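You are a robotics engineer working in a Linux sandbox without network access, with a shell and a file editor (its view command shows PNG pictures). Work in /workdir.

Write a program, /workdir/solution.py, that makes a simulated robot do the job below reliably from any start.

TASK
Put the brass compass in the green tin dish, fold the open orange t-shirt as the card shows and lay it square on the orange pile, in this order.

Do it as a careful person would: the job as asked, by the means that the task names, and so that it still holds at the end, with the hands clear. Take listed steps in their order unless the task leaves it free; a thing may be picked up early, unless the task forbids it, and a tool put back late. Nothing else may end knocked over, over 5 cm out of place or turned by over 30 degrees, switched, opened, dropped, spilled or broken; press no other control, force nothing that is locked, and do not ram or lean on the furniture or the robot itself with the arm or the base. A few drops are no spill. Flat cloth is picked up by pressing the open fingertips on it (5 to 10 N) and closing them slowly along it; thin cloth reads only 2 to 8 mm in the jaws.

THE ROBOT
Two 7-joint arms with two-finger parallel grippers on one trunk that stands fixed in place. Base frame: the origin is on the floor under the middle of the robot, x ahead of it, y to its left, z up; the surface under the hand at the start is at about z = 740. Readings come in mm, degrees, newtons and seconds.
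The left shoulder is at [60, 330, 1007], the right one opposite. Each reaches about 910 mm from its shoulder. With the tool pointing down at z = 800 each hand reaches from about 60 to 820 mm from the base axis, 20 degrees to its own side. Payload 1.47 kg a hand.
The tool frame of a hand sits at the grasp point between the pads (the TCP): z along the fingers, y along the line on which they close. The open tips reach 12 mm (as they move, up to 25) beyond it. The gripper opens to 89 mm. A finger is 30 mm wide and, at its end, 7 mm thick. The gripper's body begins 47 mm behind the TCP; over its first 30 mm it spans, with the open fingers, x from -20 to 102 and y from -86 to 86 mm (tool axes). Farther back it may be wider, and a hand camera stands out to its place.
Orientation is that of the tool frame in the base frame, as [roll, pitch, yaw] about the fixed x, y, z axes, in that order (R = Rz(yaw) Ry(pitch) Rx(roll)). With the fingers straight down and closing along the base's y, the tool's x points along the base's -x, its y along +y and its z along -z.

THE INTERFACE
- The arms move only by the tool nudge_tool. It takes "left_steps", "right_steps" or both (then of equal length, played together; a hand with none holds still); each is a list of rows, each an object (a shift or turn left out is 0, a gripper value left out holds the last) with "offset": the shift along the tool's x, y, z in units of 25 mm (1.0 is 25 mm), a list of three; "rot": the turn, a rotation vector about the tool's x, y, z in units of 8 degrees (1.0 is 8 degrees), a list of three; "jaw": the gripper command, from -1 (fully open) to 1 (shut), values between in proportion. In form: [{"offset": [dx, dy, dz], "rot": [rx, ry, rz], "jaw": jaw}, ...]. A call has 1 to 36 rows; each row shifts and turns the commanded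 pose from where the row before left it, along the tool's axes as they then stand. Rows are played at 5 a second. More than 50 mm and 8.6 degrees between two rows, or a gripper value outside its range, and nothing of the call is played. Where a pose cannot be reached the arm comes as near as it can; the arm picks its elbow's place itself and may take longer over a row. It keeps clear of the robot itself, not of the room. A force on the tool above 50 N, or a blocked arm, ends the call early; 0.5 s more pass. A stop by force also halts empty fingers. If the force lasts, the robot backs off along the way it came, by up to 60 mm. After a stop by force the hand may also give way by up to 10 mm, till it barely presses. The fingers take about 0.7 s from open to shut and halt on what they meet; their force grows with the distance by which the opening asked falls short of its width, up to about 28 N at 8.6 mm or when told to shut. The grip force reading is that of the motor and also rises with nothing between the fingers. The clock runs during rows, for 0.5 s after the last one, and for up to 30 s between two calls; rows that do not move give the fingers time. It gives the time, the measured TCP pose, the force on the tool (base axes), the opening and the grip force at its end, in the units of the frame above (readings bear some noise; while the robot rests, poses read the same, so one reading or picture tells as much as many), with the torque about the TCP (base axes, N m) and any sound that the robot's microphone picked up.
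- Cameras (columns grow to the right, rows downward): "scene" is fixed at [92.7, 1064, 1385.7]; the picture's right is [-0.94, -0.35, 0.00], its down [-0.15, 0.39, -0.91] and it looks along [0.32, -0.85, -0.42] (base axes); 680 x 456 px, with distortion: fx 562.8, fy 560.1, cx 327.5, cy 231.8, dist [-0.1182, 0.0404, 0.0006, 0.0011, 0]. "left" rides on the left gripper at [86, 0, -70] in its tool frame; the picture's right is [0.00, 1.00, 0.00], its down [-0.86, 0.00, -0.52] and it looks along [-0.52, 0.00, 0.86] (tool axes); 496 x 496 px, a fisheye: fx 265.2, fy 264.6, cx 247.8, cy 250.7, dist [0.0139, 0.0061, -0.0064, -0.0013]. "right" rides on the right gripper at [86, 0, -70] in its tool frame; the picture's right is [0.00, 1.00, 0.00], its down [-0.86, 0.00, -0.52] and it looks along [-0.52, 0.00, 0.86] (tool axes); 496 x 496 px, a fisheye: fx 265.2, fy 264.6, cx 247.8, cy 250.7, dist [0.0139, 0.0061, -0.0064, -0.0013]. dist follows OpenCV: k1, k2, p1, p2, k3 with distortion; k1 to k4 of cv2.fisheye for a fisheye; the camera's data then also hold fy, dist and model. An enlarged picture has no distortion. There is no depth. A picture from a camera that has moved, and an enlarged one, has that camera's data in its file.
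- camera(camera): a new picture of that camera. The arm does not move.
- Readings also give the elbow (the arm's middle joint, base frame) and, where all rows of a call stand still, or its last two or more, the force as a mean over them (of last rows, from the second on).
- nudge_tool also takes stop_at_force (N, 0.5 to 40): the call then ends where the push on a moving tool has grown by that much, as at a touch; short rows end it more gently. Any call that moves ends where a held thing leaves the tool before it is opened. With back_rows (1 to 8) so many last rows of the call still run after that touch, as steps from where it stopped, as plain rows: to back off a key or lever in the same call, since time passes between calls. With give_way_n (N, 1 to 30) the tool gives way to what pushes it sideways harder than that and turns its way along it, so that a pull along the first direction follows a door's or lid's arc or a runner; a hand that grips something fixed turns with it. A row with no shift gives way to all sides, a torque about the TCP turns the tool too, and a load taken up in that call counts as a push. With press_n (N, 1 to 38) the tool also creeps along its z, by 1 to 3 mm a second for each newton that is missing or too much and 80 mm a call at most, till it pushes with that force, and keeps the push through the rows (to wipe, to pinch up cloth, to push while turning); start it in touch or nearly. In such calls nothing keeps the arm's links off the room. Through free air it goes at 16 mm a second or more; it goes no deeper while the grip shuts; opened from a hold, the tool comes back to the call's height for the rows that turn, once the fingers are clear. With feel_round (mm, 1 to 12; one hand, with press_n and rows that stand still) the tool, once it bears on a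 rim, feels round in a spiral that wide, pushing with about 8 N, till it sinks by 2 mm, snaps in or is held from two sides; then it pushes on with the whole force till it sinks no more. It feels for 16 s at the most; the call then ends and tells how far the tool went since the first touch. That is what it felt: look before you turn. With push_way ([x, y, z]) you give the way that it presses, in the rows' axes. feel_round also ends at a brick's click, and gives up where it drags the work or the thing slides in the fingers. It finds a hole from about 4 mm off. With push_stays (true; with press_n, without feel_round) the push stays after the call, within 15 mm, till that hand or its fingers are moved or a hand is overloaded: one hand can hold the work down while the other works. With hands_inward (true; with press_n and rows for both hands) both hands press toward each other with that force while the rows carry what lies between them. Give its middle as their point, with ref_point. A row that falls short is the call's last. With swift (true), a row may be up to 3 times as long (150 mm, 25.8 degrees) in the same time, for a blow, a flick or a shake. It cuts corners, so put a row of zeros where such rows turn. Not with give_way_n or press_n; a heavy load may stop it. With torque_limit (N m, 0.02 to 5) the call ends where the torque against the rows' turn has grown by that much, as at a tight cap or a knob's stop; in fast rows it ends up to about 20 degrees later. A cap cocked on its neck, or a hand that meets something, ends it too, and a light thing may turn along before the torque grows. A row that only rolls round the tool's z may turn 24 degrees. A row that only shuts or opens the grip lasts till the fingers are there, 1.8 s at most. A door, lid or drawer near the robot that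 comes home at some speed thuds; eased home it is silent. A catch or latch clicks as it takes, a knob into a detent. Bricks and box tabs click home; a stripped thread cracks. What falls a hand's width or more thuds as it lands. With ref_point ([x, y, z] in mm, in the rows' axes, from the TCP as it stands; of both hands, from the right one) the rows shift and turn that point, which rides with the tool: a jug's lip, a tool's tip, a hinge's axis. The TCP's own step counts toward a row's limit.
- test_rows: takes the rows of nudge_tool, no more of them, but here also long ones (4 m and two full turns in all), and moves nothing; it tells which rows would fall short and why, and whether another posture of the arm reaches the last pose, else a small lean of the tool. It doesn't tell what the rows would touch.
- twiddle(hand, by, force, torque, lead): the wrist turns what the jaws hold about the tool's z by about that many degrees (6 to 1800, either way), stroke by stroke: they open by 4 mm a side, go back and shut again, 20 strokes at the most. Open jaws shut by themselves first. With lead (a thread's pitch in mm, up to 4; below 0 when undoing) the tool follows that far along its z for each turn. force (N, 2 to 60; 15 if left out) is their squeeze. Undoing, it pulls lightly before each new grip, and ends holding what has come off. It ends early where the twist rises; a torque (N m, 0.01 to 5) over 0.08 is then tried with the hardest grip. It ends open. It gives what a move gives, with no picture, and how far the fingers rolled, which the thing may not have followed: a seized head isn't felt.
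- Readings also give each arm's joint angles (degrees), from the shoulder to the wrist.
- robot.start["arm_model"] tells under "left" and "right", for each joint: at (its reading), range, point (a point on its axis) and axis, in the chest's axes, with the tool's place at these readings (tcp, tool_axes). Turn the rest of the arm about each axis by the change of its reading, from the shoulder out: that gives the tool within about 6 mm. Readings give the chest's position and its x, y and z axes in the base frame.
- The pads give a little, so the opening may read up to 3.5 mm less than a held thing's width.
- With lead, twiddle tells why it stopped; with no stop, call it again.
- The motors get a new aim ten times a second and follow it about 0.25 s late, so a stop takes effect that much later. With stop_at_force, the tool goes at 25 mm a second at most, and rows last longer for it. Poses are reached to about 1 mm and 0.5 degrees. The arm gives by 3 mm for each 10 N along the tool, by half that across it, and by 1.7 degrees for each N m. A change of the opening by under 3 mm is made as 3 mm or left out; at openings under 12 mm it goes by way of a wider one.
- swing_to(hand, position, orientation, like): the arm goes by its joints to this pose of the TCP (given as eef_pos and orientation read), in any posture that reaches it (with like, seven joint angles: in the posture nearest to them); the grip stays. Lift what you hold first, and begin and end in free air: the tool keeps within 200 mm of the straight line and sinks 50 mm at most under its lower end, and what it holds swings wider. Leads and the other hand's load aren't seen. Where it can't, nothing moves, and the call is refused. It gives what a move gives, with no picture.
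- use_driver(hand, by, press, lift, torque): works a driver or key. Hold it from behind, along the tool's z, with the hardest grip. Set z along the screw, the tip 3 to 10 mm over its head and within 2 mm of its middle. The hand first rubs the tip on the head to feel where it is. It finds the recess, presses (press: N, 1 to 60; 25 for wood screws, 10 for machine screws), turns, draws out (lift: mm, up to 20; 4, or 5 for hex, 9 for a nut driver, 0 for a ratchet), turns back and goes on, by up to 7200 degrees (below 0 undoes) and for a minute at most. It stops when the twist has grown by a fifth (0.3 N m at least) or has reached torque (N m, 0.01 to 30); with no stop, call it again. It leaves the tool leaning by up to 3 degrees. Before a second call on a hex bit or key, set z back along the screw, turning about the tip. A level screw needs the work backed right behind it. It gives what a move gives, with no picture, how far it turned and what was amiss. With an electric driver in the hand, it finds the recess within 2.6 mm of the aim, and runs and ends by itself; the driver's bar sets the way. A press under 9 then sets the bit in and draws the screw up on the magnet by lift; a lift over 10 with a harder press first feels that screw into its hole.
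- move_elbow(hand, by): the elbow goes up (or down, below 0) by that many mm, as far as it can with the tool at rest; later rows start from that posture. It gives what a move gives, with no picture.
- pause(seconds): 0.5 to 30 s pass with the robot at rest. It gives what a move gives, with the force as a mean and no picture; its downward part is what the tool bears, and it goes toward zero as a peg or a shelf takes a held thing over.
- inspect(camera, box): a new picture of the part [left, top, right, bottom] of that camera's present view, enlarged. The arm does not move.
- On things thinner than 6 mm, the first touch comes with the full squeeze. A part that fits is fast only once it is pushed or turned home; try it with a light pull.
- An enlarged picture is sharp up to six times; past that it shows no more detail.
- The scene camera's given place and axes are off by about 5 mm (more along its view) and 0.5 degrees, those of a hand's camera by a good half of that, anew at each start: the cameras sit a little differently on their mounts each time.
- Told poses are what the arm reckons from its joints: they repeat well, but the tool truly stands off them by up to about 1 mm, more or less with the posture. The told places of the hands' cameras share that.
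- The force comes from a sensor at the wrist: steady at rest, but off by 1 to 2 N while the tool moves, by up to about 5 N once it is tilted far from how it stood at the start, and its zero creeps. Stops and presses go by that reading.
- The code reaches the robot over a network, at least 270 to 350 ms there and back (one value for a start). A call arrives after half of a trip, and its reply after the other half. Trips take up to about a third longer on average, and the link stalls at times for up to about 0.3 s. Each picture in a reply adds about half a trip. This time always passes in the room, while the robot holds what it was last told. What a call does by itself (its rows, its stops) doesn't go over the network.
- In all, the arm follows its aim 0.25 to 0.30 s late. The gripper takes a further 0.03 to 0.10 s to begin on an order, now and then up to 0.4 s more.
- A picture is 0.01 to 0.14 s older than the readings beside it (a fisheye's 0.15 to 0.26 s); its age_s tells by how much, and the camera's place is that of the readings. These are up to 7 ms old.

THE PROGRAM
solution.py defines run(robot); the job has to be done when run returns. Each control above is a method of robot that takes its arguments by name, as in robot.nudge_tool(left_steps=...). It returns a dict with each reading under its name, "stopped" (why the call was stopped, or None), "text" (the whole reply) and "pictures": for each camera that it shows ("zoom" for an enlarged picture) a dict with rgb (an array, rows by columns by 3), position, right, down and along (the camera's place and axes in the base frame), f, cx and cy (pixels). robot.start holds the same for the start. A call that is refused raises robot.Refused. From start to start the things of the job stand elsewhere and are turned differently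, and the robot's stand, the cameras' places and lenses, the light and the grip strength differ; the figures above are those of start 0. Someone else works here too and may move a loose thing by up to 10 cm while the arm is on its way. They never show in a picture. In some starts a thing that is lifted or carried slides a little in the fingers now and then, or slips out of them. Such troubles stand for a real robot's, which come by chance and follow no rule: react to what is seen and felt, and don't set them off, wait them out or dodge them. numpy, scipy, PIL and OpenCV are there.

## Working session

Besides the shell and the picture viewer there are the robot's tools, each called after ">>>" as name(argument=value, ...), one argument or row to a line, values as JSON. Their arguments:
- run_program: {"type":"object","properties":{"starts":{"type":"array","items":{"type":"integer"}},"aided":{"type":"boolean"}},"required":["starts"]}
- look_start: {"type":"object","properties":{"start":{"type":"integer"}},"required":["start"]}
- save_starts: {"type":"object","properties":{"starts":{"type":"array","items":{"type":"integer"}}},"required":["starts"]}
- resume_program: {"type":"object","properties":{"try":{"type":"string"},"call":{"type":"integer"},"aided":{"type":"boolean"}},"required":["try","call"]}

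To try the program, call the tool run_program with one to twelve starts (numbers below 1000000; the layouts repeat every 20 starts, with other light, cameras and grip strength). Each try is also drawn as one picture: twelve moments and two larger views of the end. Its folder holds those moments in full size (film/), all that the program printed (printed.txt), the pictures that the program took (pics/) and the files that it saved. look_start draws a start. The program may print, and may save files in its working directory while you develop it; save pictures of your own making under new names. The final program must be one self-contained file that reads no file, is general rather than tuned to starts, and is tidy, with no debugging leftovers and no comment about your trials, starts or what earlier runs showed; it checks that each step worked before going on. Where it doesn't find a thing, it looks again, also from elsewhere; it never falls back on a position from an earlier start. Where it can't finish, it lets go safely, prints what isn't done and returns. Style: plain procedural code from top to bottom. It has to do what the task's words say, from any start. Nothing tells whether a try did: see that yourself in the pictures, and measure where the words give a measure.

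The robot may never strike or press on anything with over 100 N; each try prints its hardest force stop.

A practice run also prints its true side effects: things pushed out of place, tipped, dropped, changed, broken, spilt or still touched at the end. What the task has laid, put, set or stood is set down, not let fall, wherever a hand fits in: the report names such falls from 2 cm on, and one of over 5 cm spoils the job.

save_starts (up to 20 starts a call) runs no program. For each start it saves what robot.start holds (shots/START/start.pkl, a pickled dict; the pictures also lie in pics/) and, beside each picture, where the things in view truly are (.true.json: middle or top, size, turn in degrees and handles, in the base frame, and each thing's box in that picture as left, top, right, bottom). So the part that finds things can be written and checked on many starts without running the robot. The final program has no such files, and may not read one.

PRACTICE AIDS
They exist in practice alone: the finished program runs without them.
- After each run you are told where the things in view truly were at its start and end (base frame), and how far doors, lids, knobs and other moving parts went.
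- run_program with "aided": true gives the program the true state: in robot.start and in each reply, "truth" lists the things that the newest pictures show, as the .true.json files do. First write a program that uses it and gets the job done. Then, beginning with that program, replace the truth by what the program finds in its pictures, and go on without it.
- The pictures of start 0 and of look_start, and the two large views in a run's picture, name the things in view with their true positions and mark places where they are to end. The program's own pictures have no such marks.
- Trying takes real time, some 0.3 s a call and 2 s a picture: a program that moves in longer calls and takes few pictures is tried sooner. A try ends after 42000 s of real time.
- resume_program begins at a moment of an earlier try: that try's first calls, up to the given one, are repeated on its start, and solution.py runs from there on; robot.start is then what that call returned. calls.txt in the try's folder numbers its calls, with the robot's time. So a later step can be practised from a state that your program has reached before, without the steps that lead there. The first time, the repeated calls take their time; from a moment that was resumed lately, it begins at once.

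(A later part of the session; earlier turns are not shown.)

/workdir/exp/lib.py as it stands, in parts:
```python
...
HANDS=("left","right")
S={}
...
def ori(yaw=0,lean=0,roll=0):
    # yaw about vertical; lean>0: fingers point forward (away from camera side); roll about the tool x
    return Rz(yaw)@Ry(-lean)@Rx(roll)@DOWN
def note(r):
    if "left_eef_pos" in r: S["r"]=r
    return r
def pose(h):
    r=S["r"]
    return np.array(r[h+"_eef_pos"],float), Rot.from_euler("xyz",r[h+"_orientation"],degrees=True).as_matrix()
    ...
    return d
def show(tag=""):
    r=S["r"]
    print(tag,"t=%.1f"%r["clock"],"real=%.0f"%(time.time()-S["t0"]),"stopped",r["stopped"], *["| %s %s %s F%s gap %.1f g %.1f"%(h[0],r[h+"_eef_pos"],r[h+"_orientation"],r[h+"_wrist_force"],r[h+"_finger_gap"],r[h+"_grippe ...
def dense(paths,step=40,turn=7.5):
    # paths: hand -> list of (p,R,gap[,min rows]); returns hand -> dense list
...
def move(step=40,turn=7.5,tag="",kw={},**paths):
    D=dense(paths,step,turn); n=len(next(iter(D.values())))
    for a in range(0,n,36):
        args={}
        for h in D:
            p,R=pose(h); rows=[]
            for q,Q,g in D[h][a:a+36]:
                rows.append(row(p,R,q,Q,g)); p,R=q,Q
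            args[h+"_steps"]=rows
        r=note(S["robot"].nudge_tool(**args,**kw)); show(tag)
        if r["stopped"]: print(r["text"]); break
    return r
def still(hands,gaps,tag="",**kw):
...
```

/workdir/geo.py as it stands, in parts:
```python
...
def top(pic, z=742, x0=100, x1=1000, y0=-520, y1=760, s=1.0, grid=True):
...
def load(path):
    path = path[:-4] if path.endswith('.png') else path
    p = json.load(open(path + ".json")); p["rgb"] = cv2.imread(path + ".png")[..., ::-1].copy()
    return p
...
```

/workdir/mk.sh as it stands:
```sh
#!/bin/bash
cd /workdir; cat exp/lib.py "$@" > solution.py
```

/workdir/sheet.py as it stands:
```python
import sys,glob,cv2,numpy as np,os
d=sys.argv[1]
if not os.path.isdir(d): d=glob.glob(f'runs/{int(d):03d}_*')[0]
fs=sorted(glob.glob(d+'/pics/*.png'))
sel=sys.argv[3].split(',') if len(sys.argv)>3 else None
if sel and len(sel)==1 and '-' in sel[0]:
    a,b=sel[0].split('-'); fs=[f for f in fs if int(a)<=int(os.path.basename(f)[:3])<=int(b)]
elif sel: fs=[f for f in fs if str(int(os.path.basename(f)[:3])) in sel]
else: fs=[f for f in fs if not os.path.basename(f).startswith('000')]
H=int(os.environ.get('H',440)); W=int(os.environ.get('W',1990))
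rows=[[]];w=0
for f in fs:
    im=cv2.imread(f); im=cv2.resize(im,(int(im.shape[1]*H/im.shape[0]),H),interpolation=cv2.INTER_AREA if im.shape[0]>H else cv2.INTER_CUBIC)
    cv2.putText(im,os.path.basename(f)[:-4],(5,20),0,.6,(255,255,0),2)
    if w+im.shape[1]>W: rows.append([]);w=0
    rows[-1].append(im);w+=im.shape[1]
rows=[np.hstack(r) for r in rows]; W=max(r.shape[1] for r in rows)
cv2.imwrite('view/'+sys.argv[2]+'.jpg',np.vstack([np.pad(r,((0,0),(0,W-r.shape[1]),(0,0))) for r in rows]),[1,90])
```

View /workdir/view/s9.jpg

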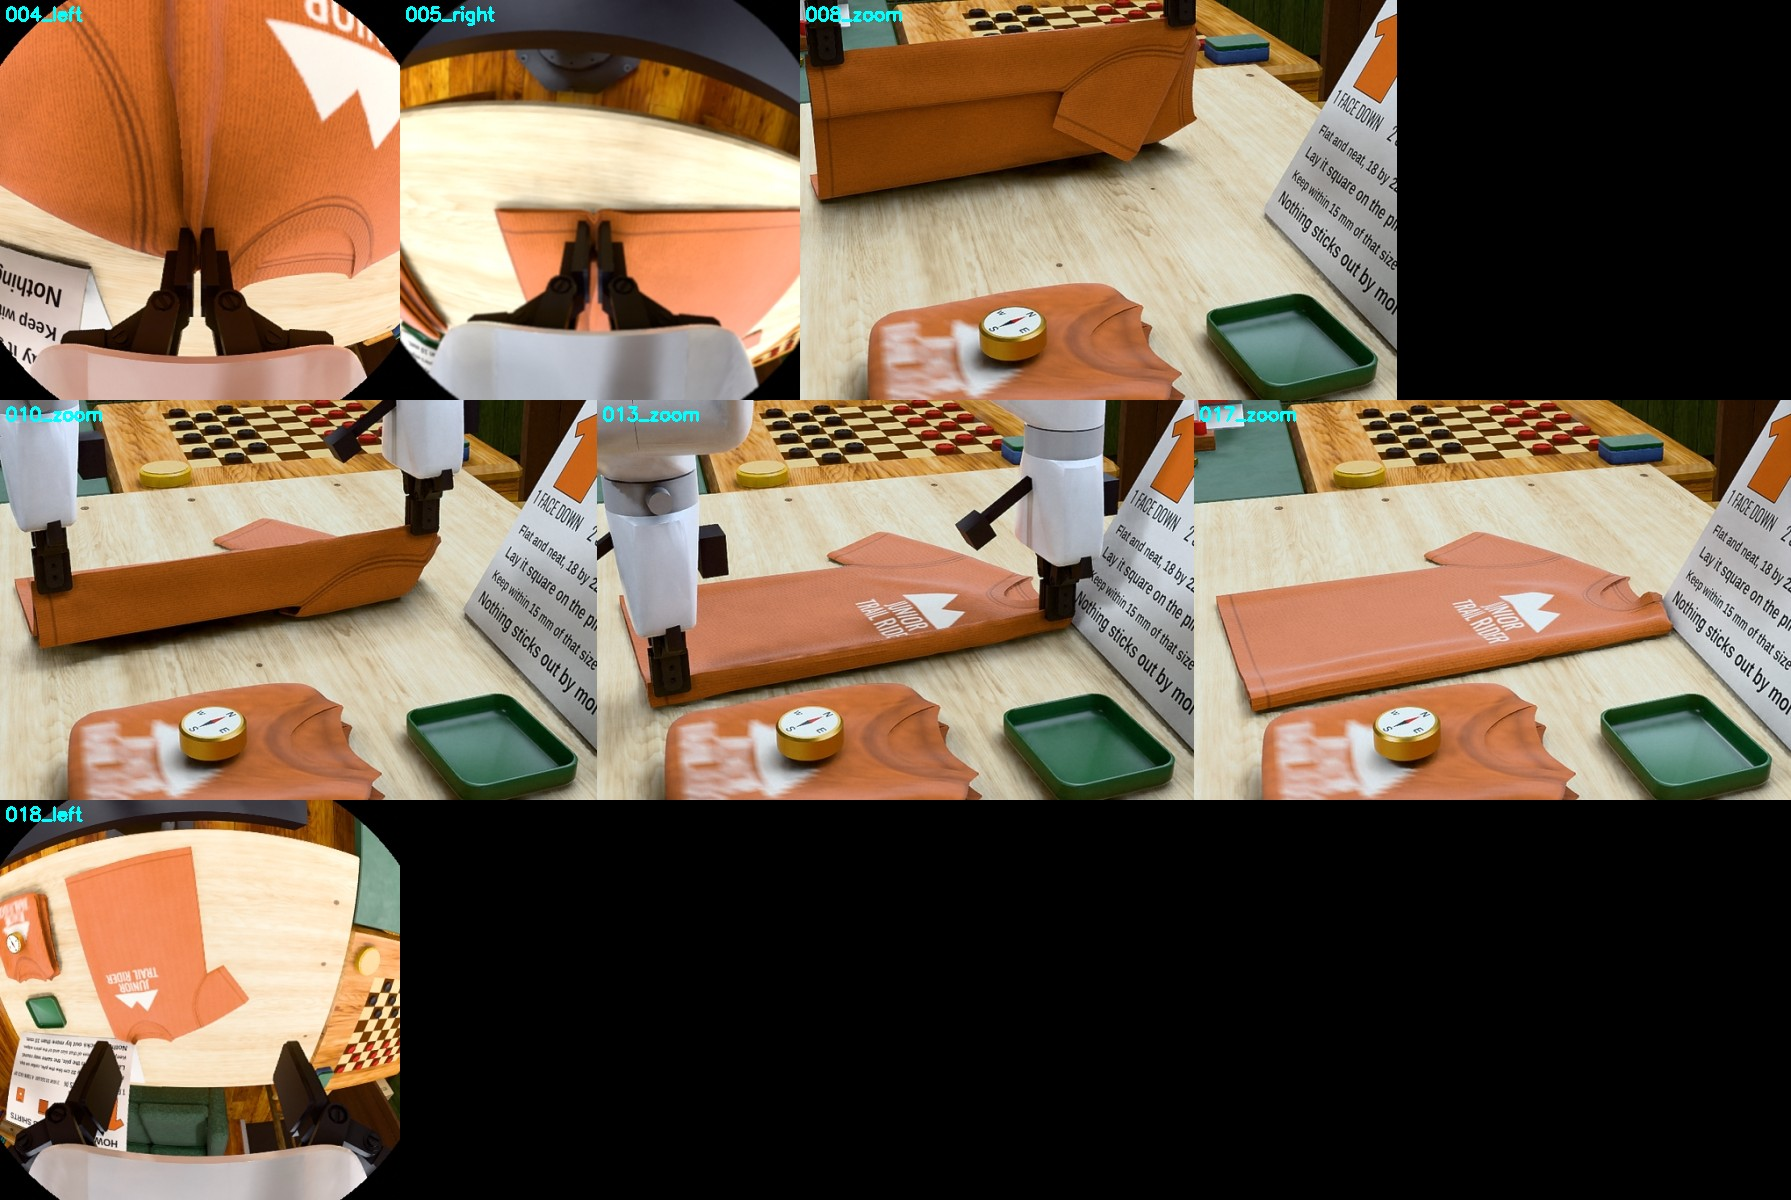

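View /workdir/view/s11.jpg

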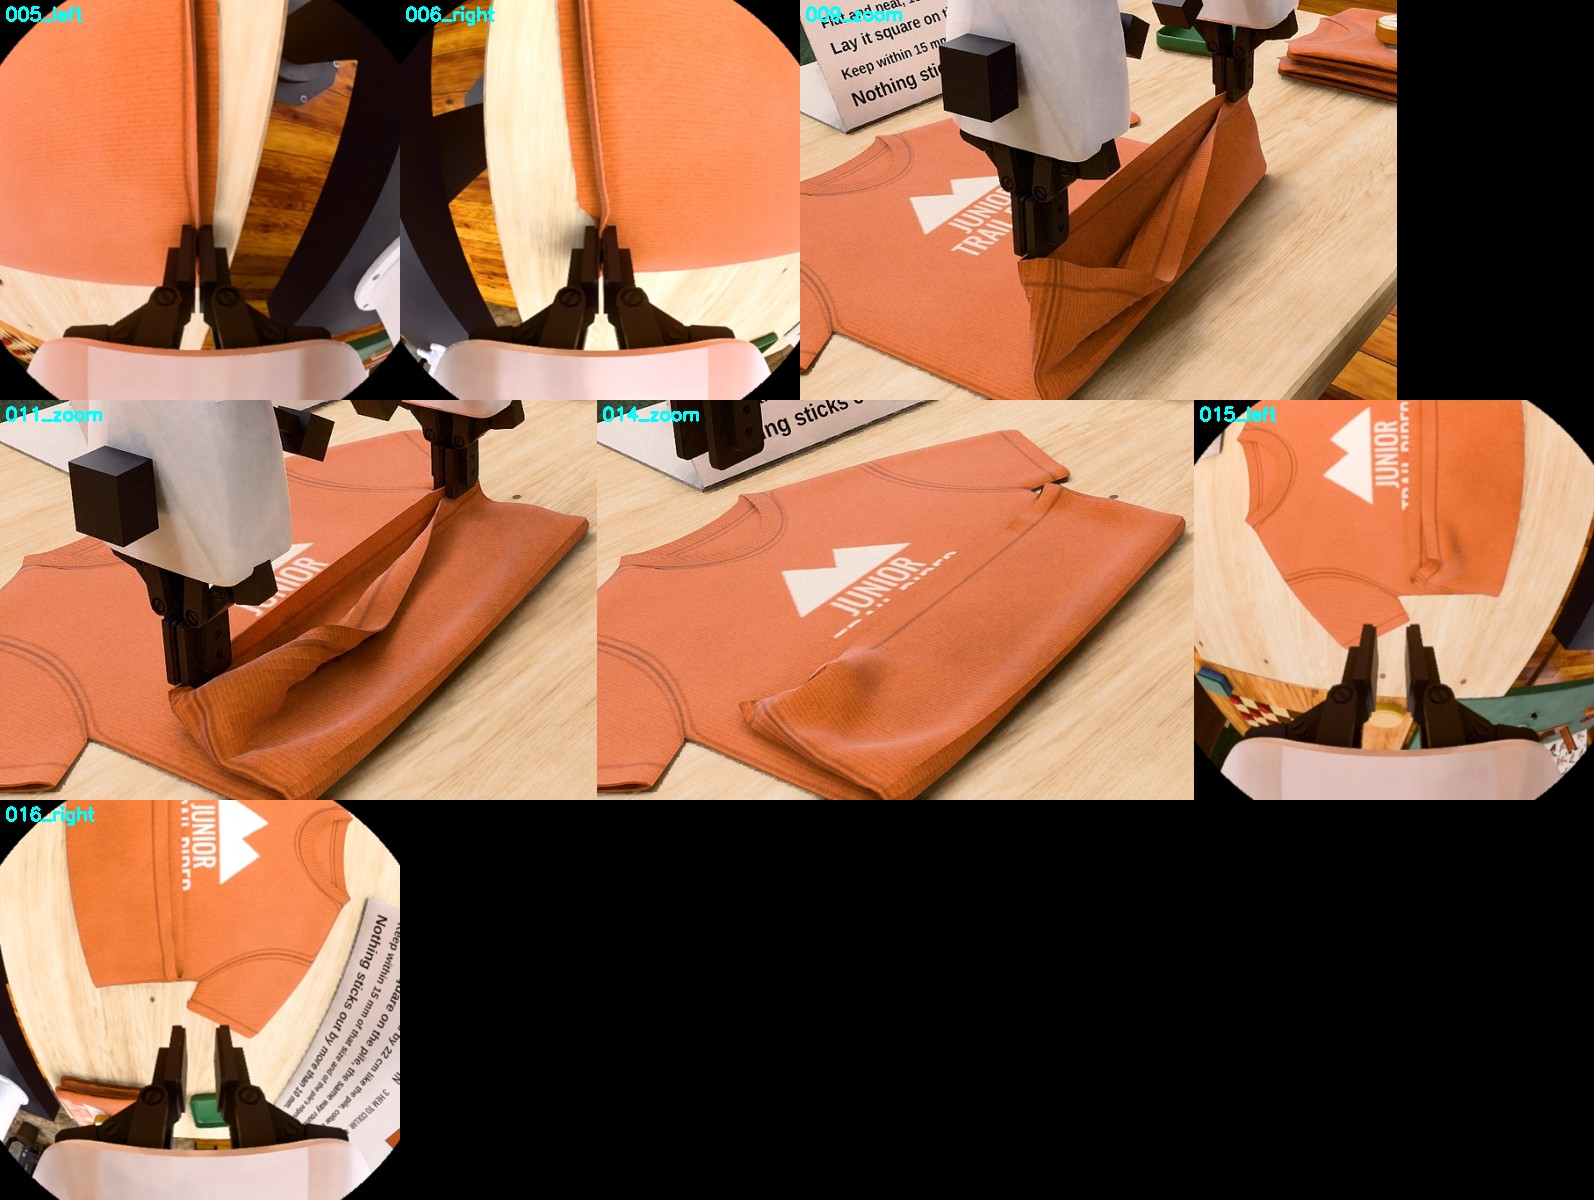

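View /workdir/view/a.jpg

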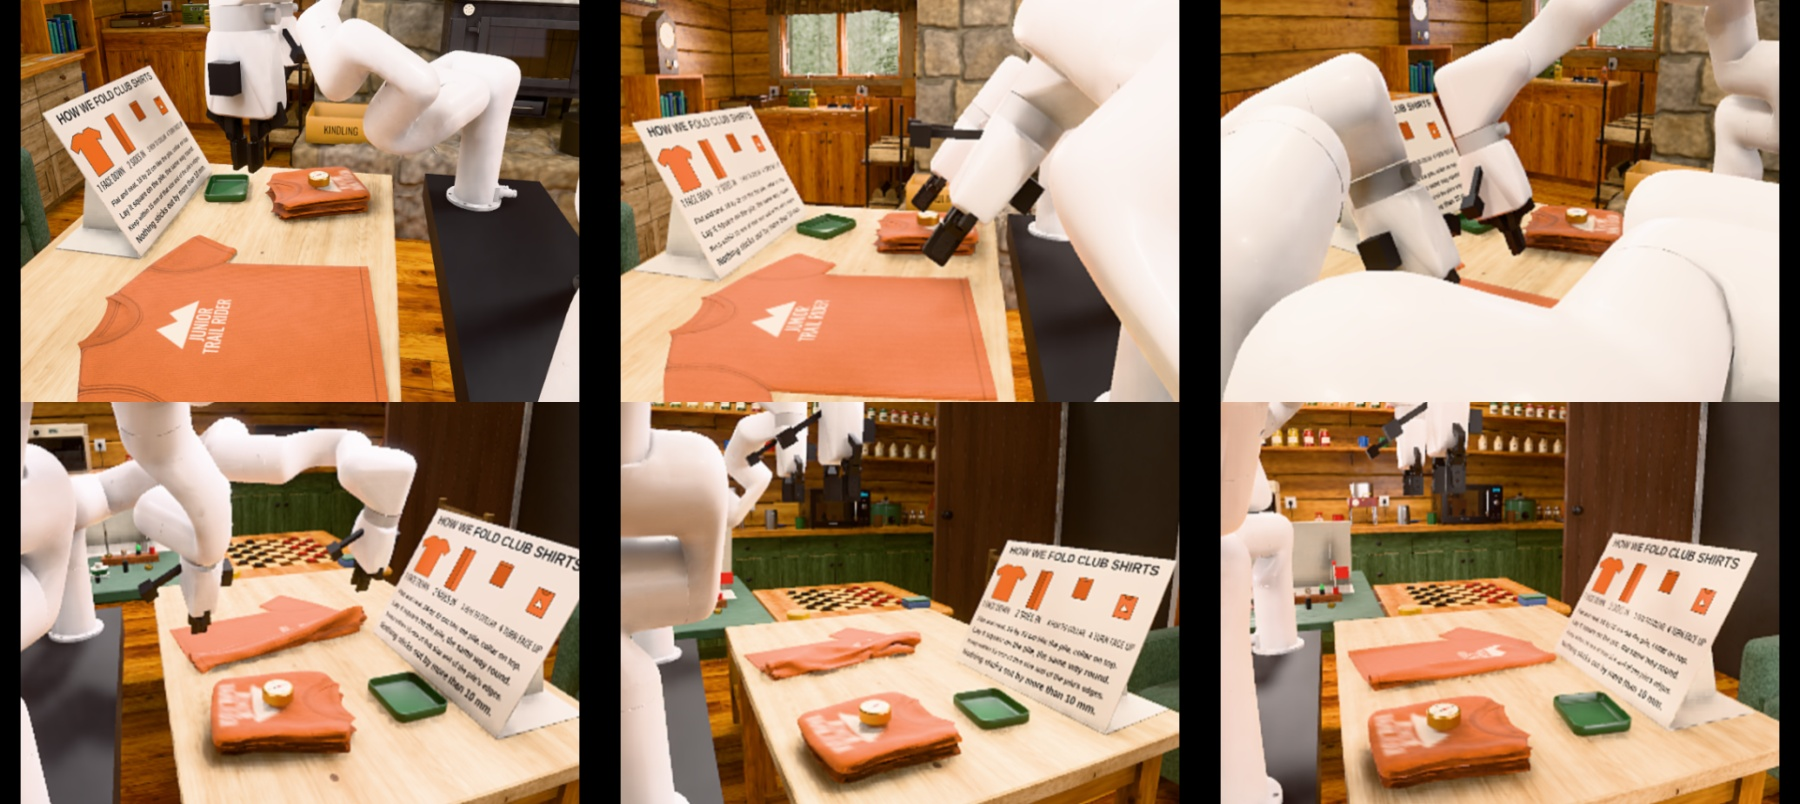

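```bash
cd /workdir
python3 - <<'EOF'
import re
s=open('exp/lib.py').read()
s=s.replace('''    print(tag,"t=%.1f"''','''    log(tag,"t=%.1f"''')
s=s.replace('''def show(tag=""):''','''def log(*a):
    with open("log.txt","a") as f: print(*a,file=f)
def extra(r):
    return [l for l in r["text"].split("\\n") if not l.startswith(("clock","left_","right_","chest","left joints","right joints"))]
def show(tag=""):''')
s=s.replace('''r[h+"_gripper_force"]) for h in HANDS])''','''r[h+"_gripper_force"]) for h in HANDS])
    log("      J",r["left_joint angles"],r["right_joint angles"],"E",r["left_elbow"],r["right_elbow"],*extra(r))''')
s=s.replace('''        if r["stopped"]: print(r["text"]); break
    return r''','''        if r["stopped"]: print(tag,"STOP",r["stopped"]); break
    for h in paths:
        e=np.linalg.norm(pose(h)[0]-np.array(paths[h][-1][0]))
        if e>4: print(tag,h,"off by %.0f"%e,*extra(r))
    return r''')
s+='''
def swing(h,p,R,like=None,tag="swing"):
    kw={} if like is None else {"like":[float(x) for x in like]}
    try:
        r=note(S["robot"].swing_to(hand=h,position=[float(x) for x in p],orientation=[float(x) for x in Rot.from_matrix(R).as_euler("xyz",degrees=True)],**kw)); show(tag)
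        if np.linalg.norm(pose(h)[0]-p)>4: print(tag,h,"swing off",*extra(r))
    except S["robot"].Refused as e: print(tag,h,"swing refused",e)
'''
open('exp/lib.py','w').write(s)
EOF
cat > ik.py <<'EOF'
import pickle,numpy as np
from scipy.spatial.transform import Rotation as Rot
from scipy.optimize import least_squares
exec(open('exp/lib.py').read())
M=pickle.load(open('shots/0/start.pkl','rb'))['arm_model']
def fk(h,q):
    m=M[h]; R=np.eye(3); t=np.zeros(3); pts=[]
    for i in range(7):
        p=np.array(m['point'][i]); pts.append(R@p+t+[0,0,1007])
        Q=Rot.from_rotvec(np.array(m['axis'][i])*np.radians(q[i]-m['at'][i])).as_matrix()
        t=R@(p-Q@p)+t; R=R@Q
    return R@m['tcp']+t+[0,0,1007],R@np.array(m['tool_axes']).T,pts
def ik(h,p,R,q0,j3):
    def f(q):
        a,B,_=fk(h,q); return np.r_[a-p,300*Rot.from_matrix(B.T@R).as_rotvec(),(q[2]-j3)*.5]
    lo,hi=np.array(M[h]['range']).T
    s=least_squares(f,q0,bounds=(lo,hi)); return s.x.round(0),np.abs(s.fun[:6]).max().round(1),fk(h,s.x)[2][3].round(0)
if __name__=="__main__":
    print(fk('left',[135.3,-51.1,-134.1,92.2,-42.6,55.7,-164.2])[:2])
    for h,p,R,q0,js in [('left',[450,220,1050],ori(7),[0,10,0,110,0,100,-150],(0,20,40,60)),('left',[650,150,950],ori(7),[0,30,0,110,0,80,-150],(0,20,40,60)),('left',[650,300,800],ori(7),[0,30,0,110,0,80,-150],(0,20,40,60)),
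        ('right',[400,-150,1050],ori(0),[20,0,0,90,0,90,-150],(-20,0,20)),('right',[300,50,950],ori(-173),[50,0,0,70,0,70,50],(-20,0,20)),
        ('left',[500,200,950],ori(277,15),[0,0,0,70,0,70,90],(-20,0,20)),('right',[500,50,950],ori(97,15),[40,20,0,70,0,70,130],(-20,0,20))]:
        for j in js: print(h,p,j,*ik(h,np.array(p),R,q0,j))
EOF
python3 ik.py
```

```text
(array([654.6948088 , 424.10940148, 769.01856207]), array([[-9.99996613e-01, -1.42307614e-03, -2.21474243e-03],
       [-1.42266169e-03,  9.99999152e-01, -1.80378655e-04],
       [ 2.31499708e-03, -1.77467179e-04, -9.99997611e-01]]))
left [450, 220, 1050] 0 [  16.  -14.    0.  118.   -0.   76. -157.] 0.0 [  39.  336. 1304.]
left [450, 220, 1050] 20 [  -7.  -15.   20.  118.    5.   76. -162.] 0.0 [  32.  308. 1303.]
left [450, 220, 1050] 40 [ -31.  -20.   40.  118.   13.   78. -169.] 0.0 [  26.  270. 1297.]
left [450, 220, 1050] 60 [ -47.  -26.   52.  117.   20.   80. -175.] 0.6 [  24.  230. 1285.]
left [650, 150, 950] 0 [  17.   30.    0.   79.   -0.   71. -156.] 0.0 [ 243.  274. 1235.]
left [650, 150, 950] 20 [   2.   31.   20.   79.  -11.   72. -150.] 0.0 [ 253.  304. 1232.]
left [650, 150, 950] 40 [ -11.   36.   40.   78.  -23.   74. -143.] 0.0 [ 266.  336. 1221.]
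left [650, 150, 950] 60 [ -22.   44.   60.   77.  -38.   80. -136.] 0.0 [ 285.  370. 1198.]
left [650, 300, 800] 0 [   3.   34.    0.   98.   -0.   48. -170.] 0.0 [ 269.  319. 1219.]
left [650, 300, 800] 20 [ -14.   36.   20.   97.  -15.   49. -160.] 0.0 [ 271.  364. 1214.]
left [650, 300, 800] 40 [ -30.   42.   40.   96.  -32.   54. -150.] 0.0 [ 274.  413. 1197.]
left [650, 300, 800] 60 [ -42.   54.   60.   94.  -52.   63. -140.] 0.0 [ 277.  467. 1157.]
right [400, -150, 1050] -20 [  52.  -20.  -20.  122.   -7.   77. -146.] 0.0 [  42. -382. 1299.]
right [400, -150, 1050] 0 [  28.  -18.    0.  122.   -0.   76. -152.] 0.0 [  23. -350. 1302.]
right [400, -150, 1050] 20 [   4.  -20.   20.  122.    7.   77. -158.] 0.0 [   6. -316. 1299.]
right [300, 50, 950] -20 [ 78.  -3. -20. 123.  -1.  60.  52.] 0.0 [  85. -300. 1302.]
right [300, 50, 950] 0 [ 58.  -3.  -0. 123.  -0.  60.  51.] 0.0 [  81. -298. 1302.]
right [300, 50, 950] 20 [ 37.  -3.  20. 123.   1.  60.  50.] 0.0 [  76. -295. 1302.]
left [500, 200, 950] -20 [ 31.  -4. -20. 126.  16.  54.  99.] 0.0 [  92.  332. 1303.]
left [500, 200, 950] 0 [ 10.  -4.   0. 126.  18.  54.  98.] 0.0 [  91.  324. 1303.]
left [500, 200, 950] 20 [-10.  -4.  20. 126.  19.  55.  96.] 0.0 [  90.  317. 1303.]
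right [500, 50, 950] -20 [ 54.  18. -20. 101.  23.  57. 107.] 0.0 [ 154. -230. 1271.]
right [500, 50, 950] 0 [ 36.  17.   0. 101.  16.  56. 111.] 0.0 [ 168. -250. 1273.]
right [500, 50, 950] 20 [ 19.  18.  20. 101.   9.  55. 116.] 0.0 [ 182. -269. 1271.]
```

```bash
cd /workdir && ls && cat exp/lib.py && cat mk.sh
```

```text
exp
geo.py
ik.py
mk.sh
ov.py
pics
runs
sheet.py
shots
solution.py
start0
view
import time
import numpy as np, cv2
from scipy.spatial.transform import Rotation as Rot, Slerp
HANDS=("left","right")
S={}
DOWN=np.array([[-1.,0,0],[0,1,0],[0,0,-1]])
def Rz(a): return Rot.from_euler("z",a,degrees=True).as_matrix()
def Rx(a): return Rot.from_euler("x",a,degrees=True).as_matrix()
def Ry(a): return Rot.from_euler("y",a,degrees=True).as_matrix()
def ori(yaw=0,lean=0,roll=0):
    # yaw about vertical; lean>0: fingers point forward (away from camera side); roll about the tool x
    return Rz(yaw)@Ry(-lean)@Rx(roll)@DOWN
def note(r):
    if "left_eef_pos" in r: S["r"]=r
    return r
def pose(h):
    r=S["r"]
    return np.array(r[h+"_eef_pos"],float), Rot.from_euler("xyz",r[h+"_orientation"],degrees=True).as_matrix()
def jaw_of(gap): return float(np.clip(1-2*gap/89.0,-1,1))
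def row(p0,R0,p1,R1,gap=None):
    d={"offset":[float(v) for v in R0.T@(p1-p0)/25],"rot":[float(v) for v in Rot.from_matrix(R0.T@R1).as_rotvec(degrees=True)/8]}
    if gap is not None: d["jaw"]=jaw_of(gap)
    return d
def log(*a):
    with open("log.txt","a") as f: print(*a,file=f)
def extra(r):
    return [l for l in r["text"].split("\n") if not l.startswith(("clock","left_","right_","chest","left joints","right joints"))]
def show(tag=""):
    r=S["r"]
    log(tag,"t=%.1f"%r["clock"],"real=%.0f"%(time.time()-S["t0"]),"stopped",r["stopped"], *["| %s %s %s F%s gap %.1f g %.1f"%(h[0],r[h+"_eef_pos"],r[h+"_orientation"],r[h+"_wrist_force"],r[h+"_finger_gap"],r[h+"_gripper_force"]) for h in HANDS])
    log("      J",r["left_joint angles"],r["right_joint angles"],"E",r["left_elbow"],r["right_elbow"],*extra(r))
def dense(paths,step=40,turn=7.5):
    # paths: hand -> list of (p,R,gap[,min rows]); returns hand -> dense list
    cur={h:pose(h) for h in paths}; out={h:[] for h in paths}
    for i in range(len(next(iter(paths.values())))):
        n=1
        for h in paths:
            w=paths[h][i]
            n=max(n,int(np.ceil(np.linalg.norm(np.array(w[0])-cur[h][0])/step)),int(np.ceil(np.degrees(Rot.from_matrix(cur[h][1].T@w[1]).magnitude())/turn)),w[3] if len(w)>3 else 1)
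        for h in paths:
            w=paths[h][i]; p0,R0=cur[h]; p1=np.array(w[0],float)
            rv=Rot.from_matrix(R0.T@w[1]).as_rotvec()
            for k in range(1,n+1):
                out[h].append((p0+(p1-p0)*k/n,R0@Rot.from_rotvec(rv*k/n).as_matrix(),w[2] if len(w)>2 else None))
            cur[h]=(p1,w[1])
    return out
def move(step=40,turn=7.5,tag="",kw={},**paths):
    D=dense(paths,step,turn); n=len(next(iter(D.values())))
    for a in range(0,n,36):
        args={}
        for h in D:
            p,R=pose(h); rows=[]
            for q,Q,g in D[h][a:a+36]:
                rows.append(row(p,R,q,Q,g)); p,R=q,Q
            args[h+"_steps"]=rows
        r=note(S["robot"].nudge_tool(**args,**kw)); show(tag)
        if r["stopped"]: print(tag,"STOP",r["stopped"]); break
    for h in paths:
        e=np.linalg.norm(pose(h)[0]-np.array(paths[h][-1][0]))
        if e>4: print(tag,h,"off by %.0f"%e,*extra(r))
    return r
def still(hands,gaps,tag="",**kw):
    r=note(S["robot"].nudge_tool(**{h+"_steps":[{"jaw":jaw_of(g)} if g is not None else {"offset":[0,0,0]} for g in gaps] for h in hands},**kw)); show(tag)
    return r
def begin(robot):
    S["robot"]=robot; S["t0"]=time.time(); note(robot.start); show("begin")
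def cam(c): return S["robot"].camera(camera=c)
def zoom(c,box): return S["robot"].inspect(camera=c,box=[int(b) for b in box])
def truth(r,name):
    for t in r.get("truth",[]):
        if t["name"]==name: return t
def project(pic, P):
    d = np.asarray(P, float) - np.asarray(pic["position"])
    x, y, z = d @ np.asarray(pic["right"]), d @ np.asarray(pic["down"]), d @ np.asarray(pic["along"])
    k = pic.get("dist")
    if pic.get("model") == "fisheye":
        r = np.hypot(x, y) + 1e-9
        t = np.arctan2(r, z)
        s = t * (1 + k[0]*t**2 + k[1]*t**4 + k[2]*t**6 + k[3]*t**8) / r
        a, b = x*s, y*s
    else:
        a, b = x/z, y/z
        if k is not None:
            r2 = a*a+b*b
            g = 1 + k[0]*r2 + k[1]*r2**2 + k[4]*r2**3
            a, b = a*g + 2*k[2]*a*b + k[3]*(r2+2*a*a), b*g + k[2]*(r2+2*b*b) + 2*k[3]*a*b
    return pic["cx"] + pic["f"]*a, pic["cy"] + pic.get("fy", pic["f"])*b
def test(tag="",**paths):
    args={}
    for h in paths:
        p,R=pose(h); rows=[]
        for w in paths[h]:
            rows.append(row(p,R,np.array(w[0],float),w[1])); p,R=np.array(w[0],float),w[1]
        args[h+"_steps"]=rows
    try:
        r=S["robot"].test_rows(**args); print("TEST",tag,r["text"], [k for k in r])
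    except S["robot"].Refused as e: print("TEST refused",tag,e)
def shirt_frame(r):
    t=truth(r,"orange t-shirt"); c=np.array(t["own_corners"]); o=(c[0]+c[1])/2; o[2]=0
    u=np.array(t["neck"])-o; u[2]=0; u/=np.linalg.norm(u); v=np.array([-u[1],u[0],0])
    return (lambda a,b,z: o+a*u+b*v+[0,0,z]), np.degrees(np.arctan2(u[1],u[0]))
def ext(g): return 25-13*(g/89)**2.3
def tcp_for(p,R,g,clear=0):
    # TCP that puts the lowest part of the tips at point p (+clear)
    q=np.array(p,float)-R[:,2]*ext(g)
    s=R[2,0]
    q=q+R[:,0]*15*np.clip(s/0.2,-1,1)*np.array([0,0,1])
    return q+[0,0,clear]
def pinch(gap,force=7,steps=None,**at):
    move(tag="over",**{h:[(tcp_for(p,R,gap,70),R,gap),(tcp_for(p,R,gap,4),R,gap)] for h,(p,R) in at.items()})
    return still(list(at),[gap]*4+list(steps if steps is not None else np.arange(gap-9,12,-9))+[0],"close",press_n=force)
def layout(robot):
    return round(robot.start["left_eef_pos"][0])
def table_zoom(F=None):
    p=S["robot"].start["pictures"]["scene"]
    P=np.array([[x,y,z] for x in (230,760) for y in (-60,480) for z in (740,800)])
    u,v=project(p,P)
    return zoom("scene",[max(0,u.min()),max(0,v.min()),min(679,u.max()),min(455,v.max())])
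LAY={3952:0,4269:1,4992:2,3749:3,4669:4,4494:5,4832:6,5366:7,4623:8,4064:9,4374:10,4309:11,3986:12,4088:13,4311:14,3761:15,4262:16,3940:17,4353:18,4288:19}
def layout(robot):
    x=robot.start["left_eef_pos"]
    return LAY[min(LAY,key=lambda k:abs(k-10*x[0]))]
def tcp_for(p,R,g,clear=0):
    # TCP that puts the lowest edge of the tips on p
    s=np.clip(R[2,0]/0.15,-1,1)
    return np.array(p,float)-R[:,2]*ext(g)+R[:,0]*15*s+[0,0,clear]
def park():
    move(tag="park",left=[([400,250,1100],ori(0),89)],right=[([400,-100,1100],ori(0),89)])
def via(h,yaw):
    return [(pose(h)[0],ori(yaw*k/3),None) for k in (1,2,3)]
def close_zoom(P,size=70):
    p=S["robot"].start["pictures"]["scene"]
    Q=np.array([np.array(q)+[a,b,c] for q in P for a in(-size,size) for b in (-size,size) for c in (0,40)])
    u,v=project(p,Q)
    return zoom("scene",[max(0,u.min()),max(0,v.min()),min(679,u.max()),min(455,v.max())])

def swing(h,p,R,like=None,tag="swing"):
    kw={} if like is None else {"like":[float(x) for x in like]}
    try:
        r=note(S["robot"].swing_to(hand=h,position=[float(x) for x in p],orientation=[float(x) for x in Rot.from_matrix(R).as_euler("xyz",degrees=True)],**kw)); show(tag)
        if np.linalg.norm(pose(h)[0]-p)>4: print(tag,h,"swing off",*extra(r))
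    except S["robot"].Refused as e: print(tag,h,"swing refused",e)
#!/bin/bash
cd /workdir; cat exp/lib.py "$@" > solution.py
```

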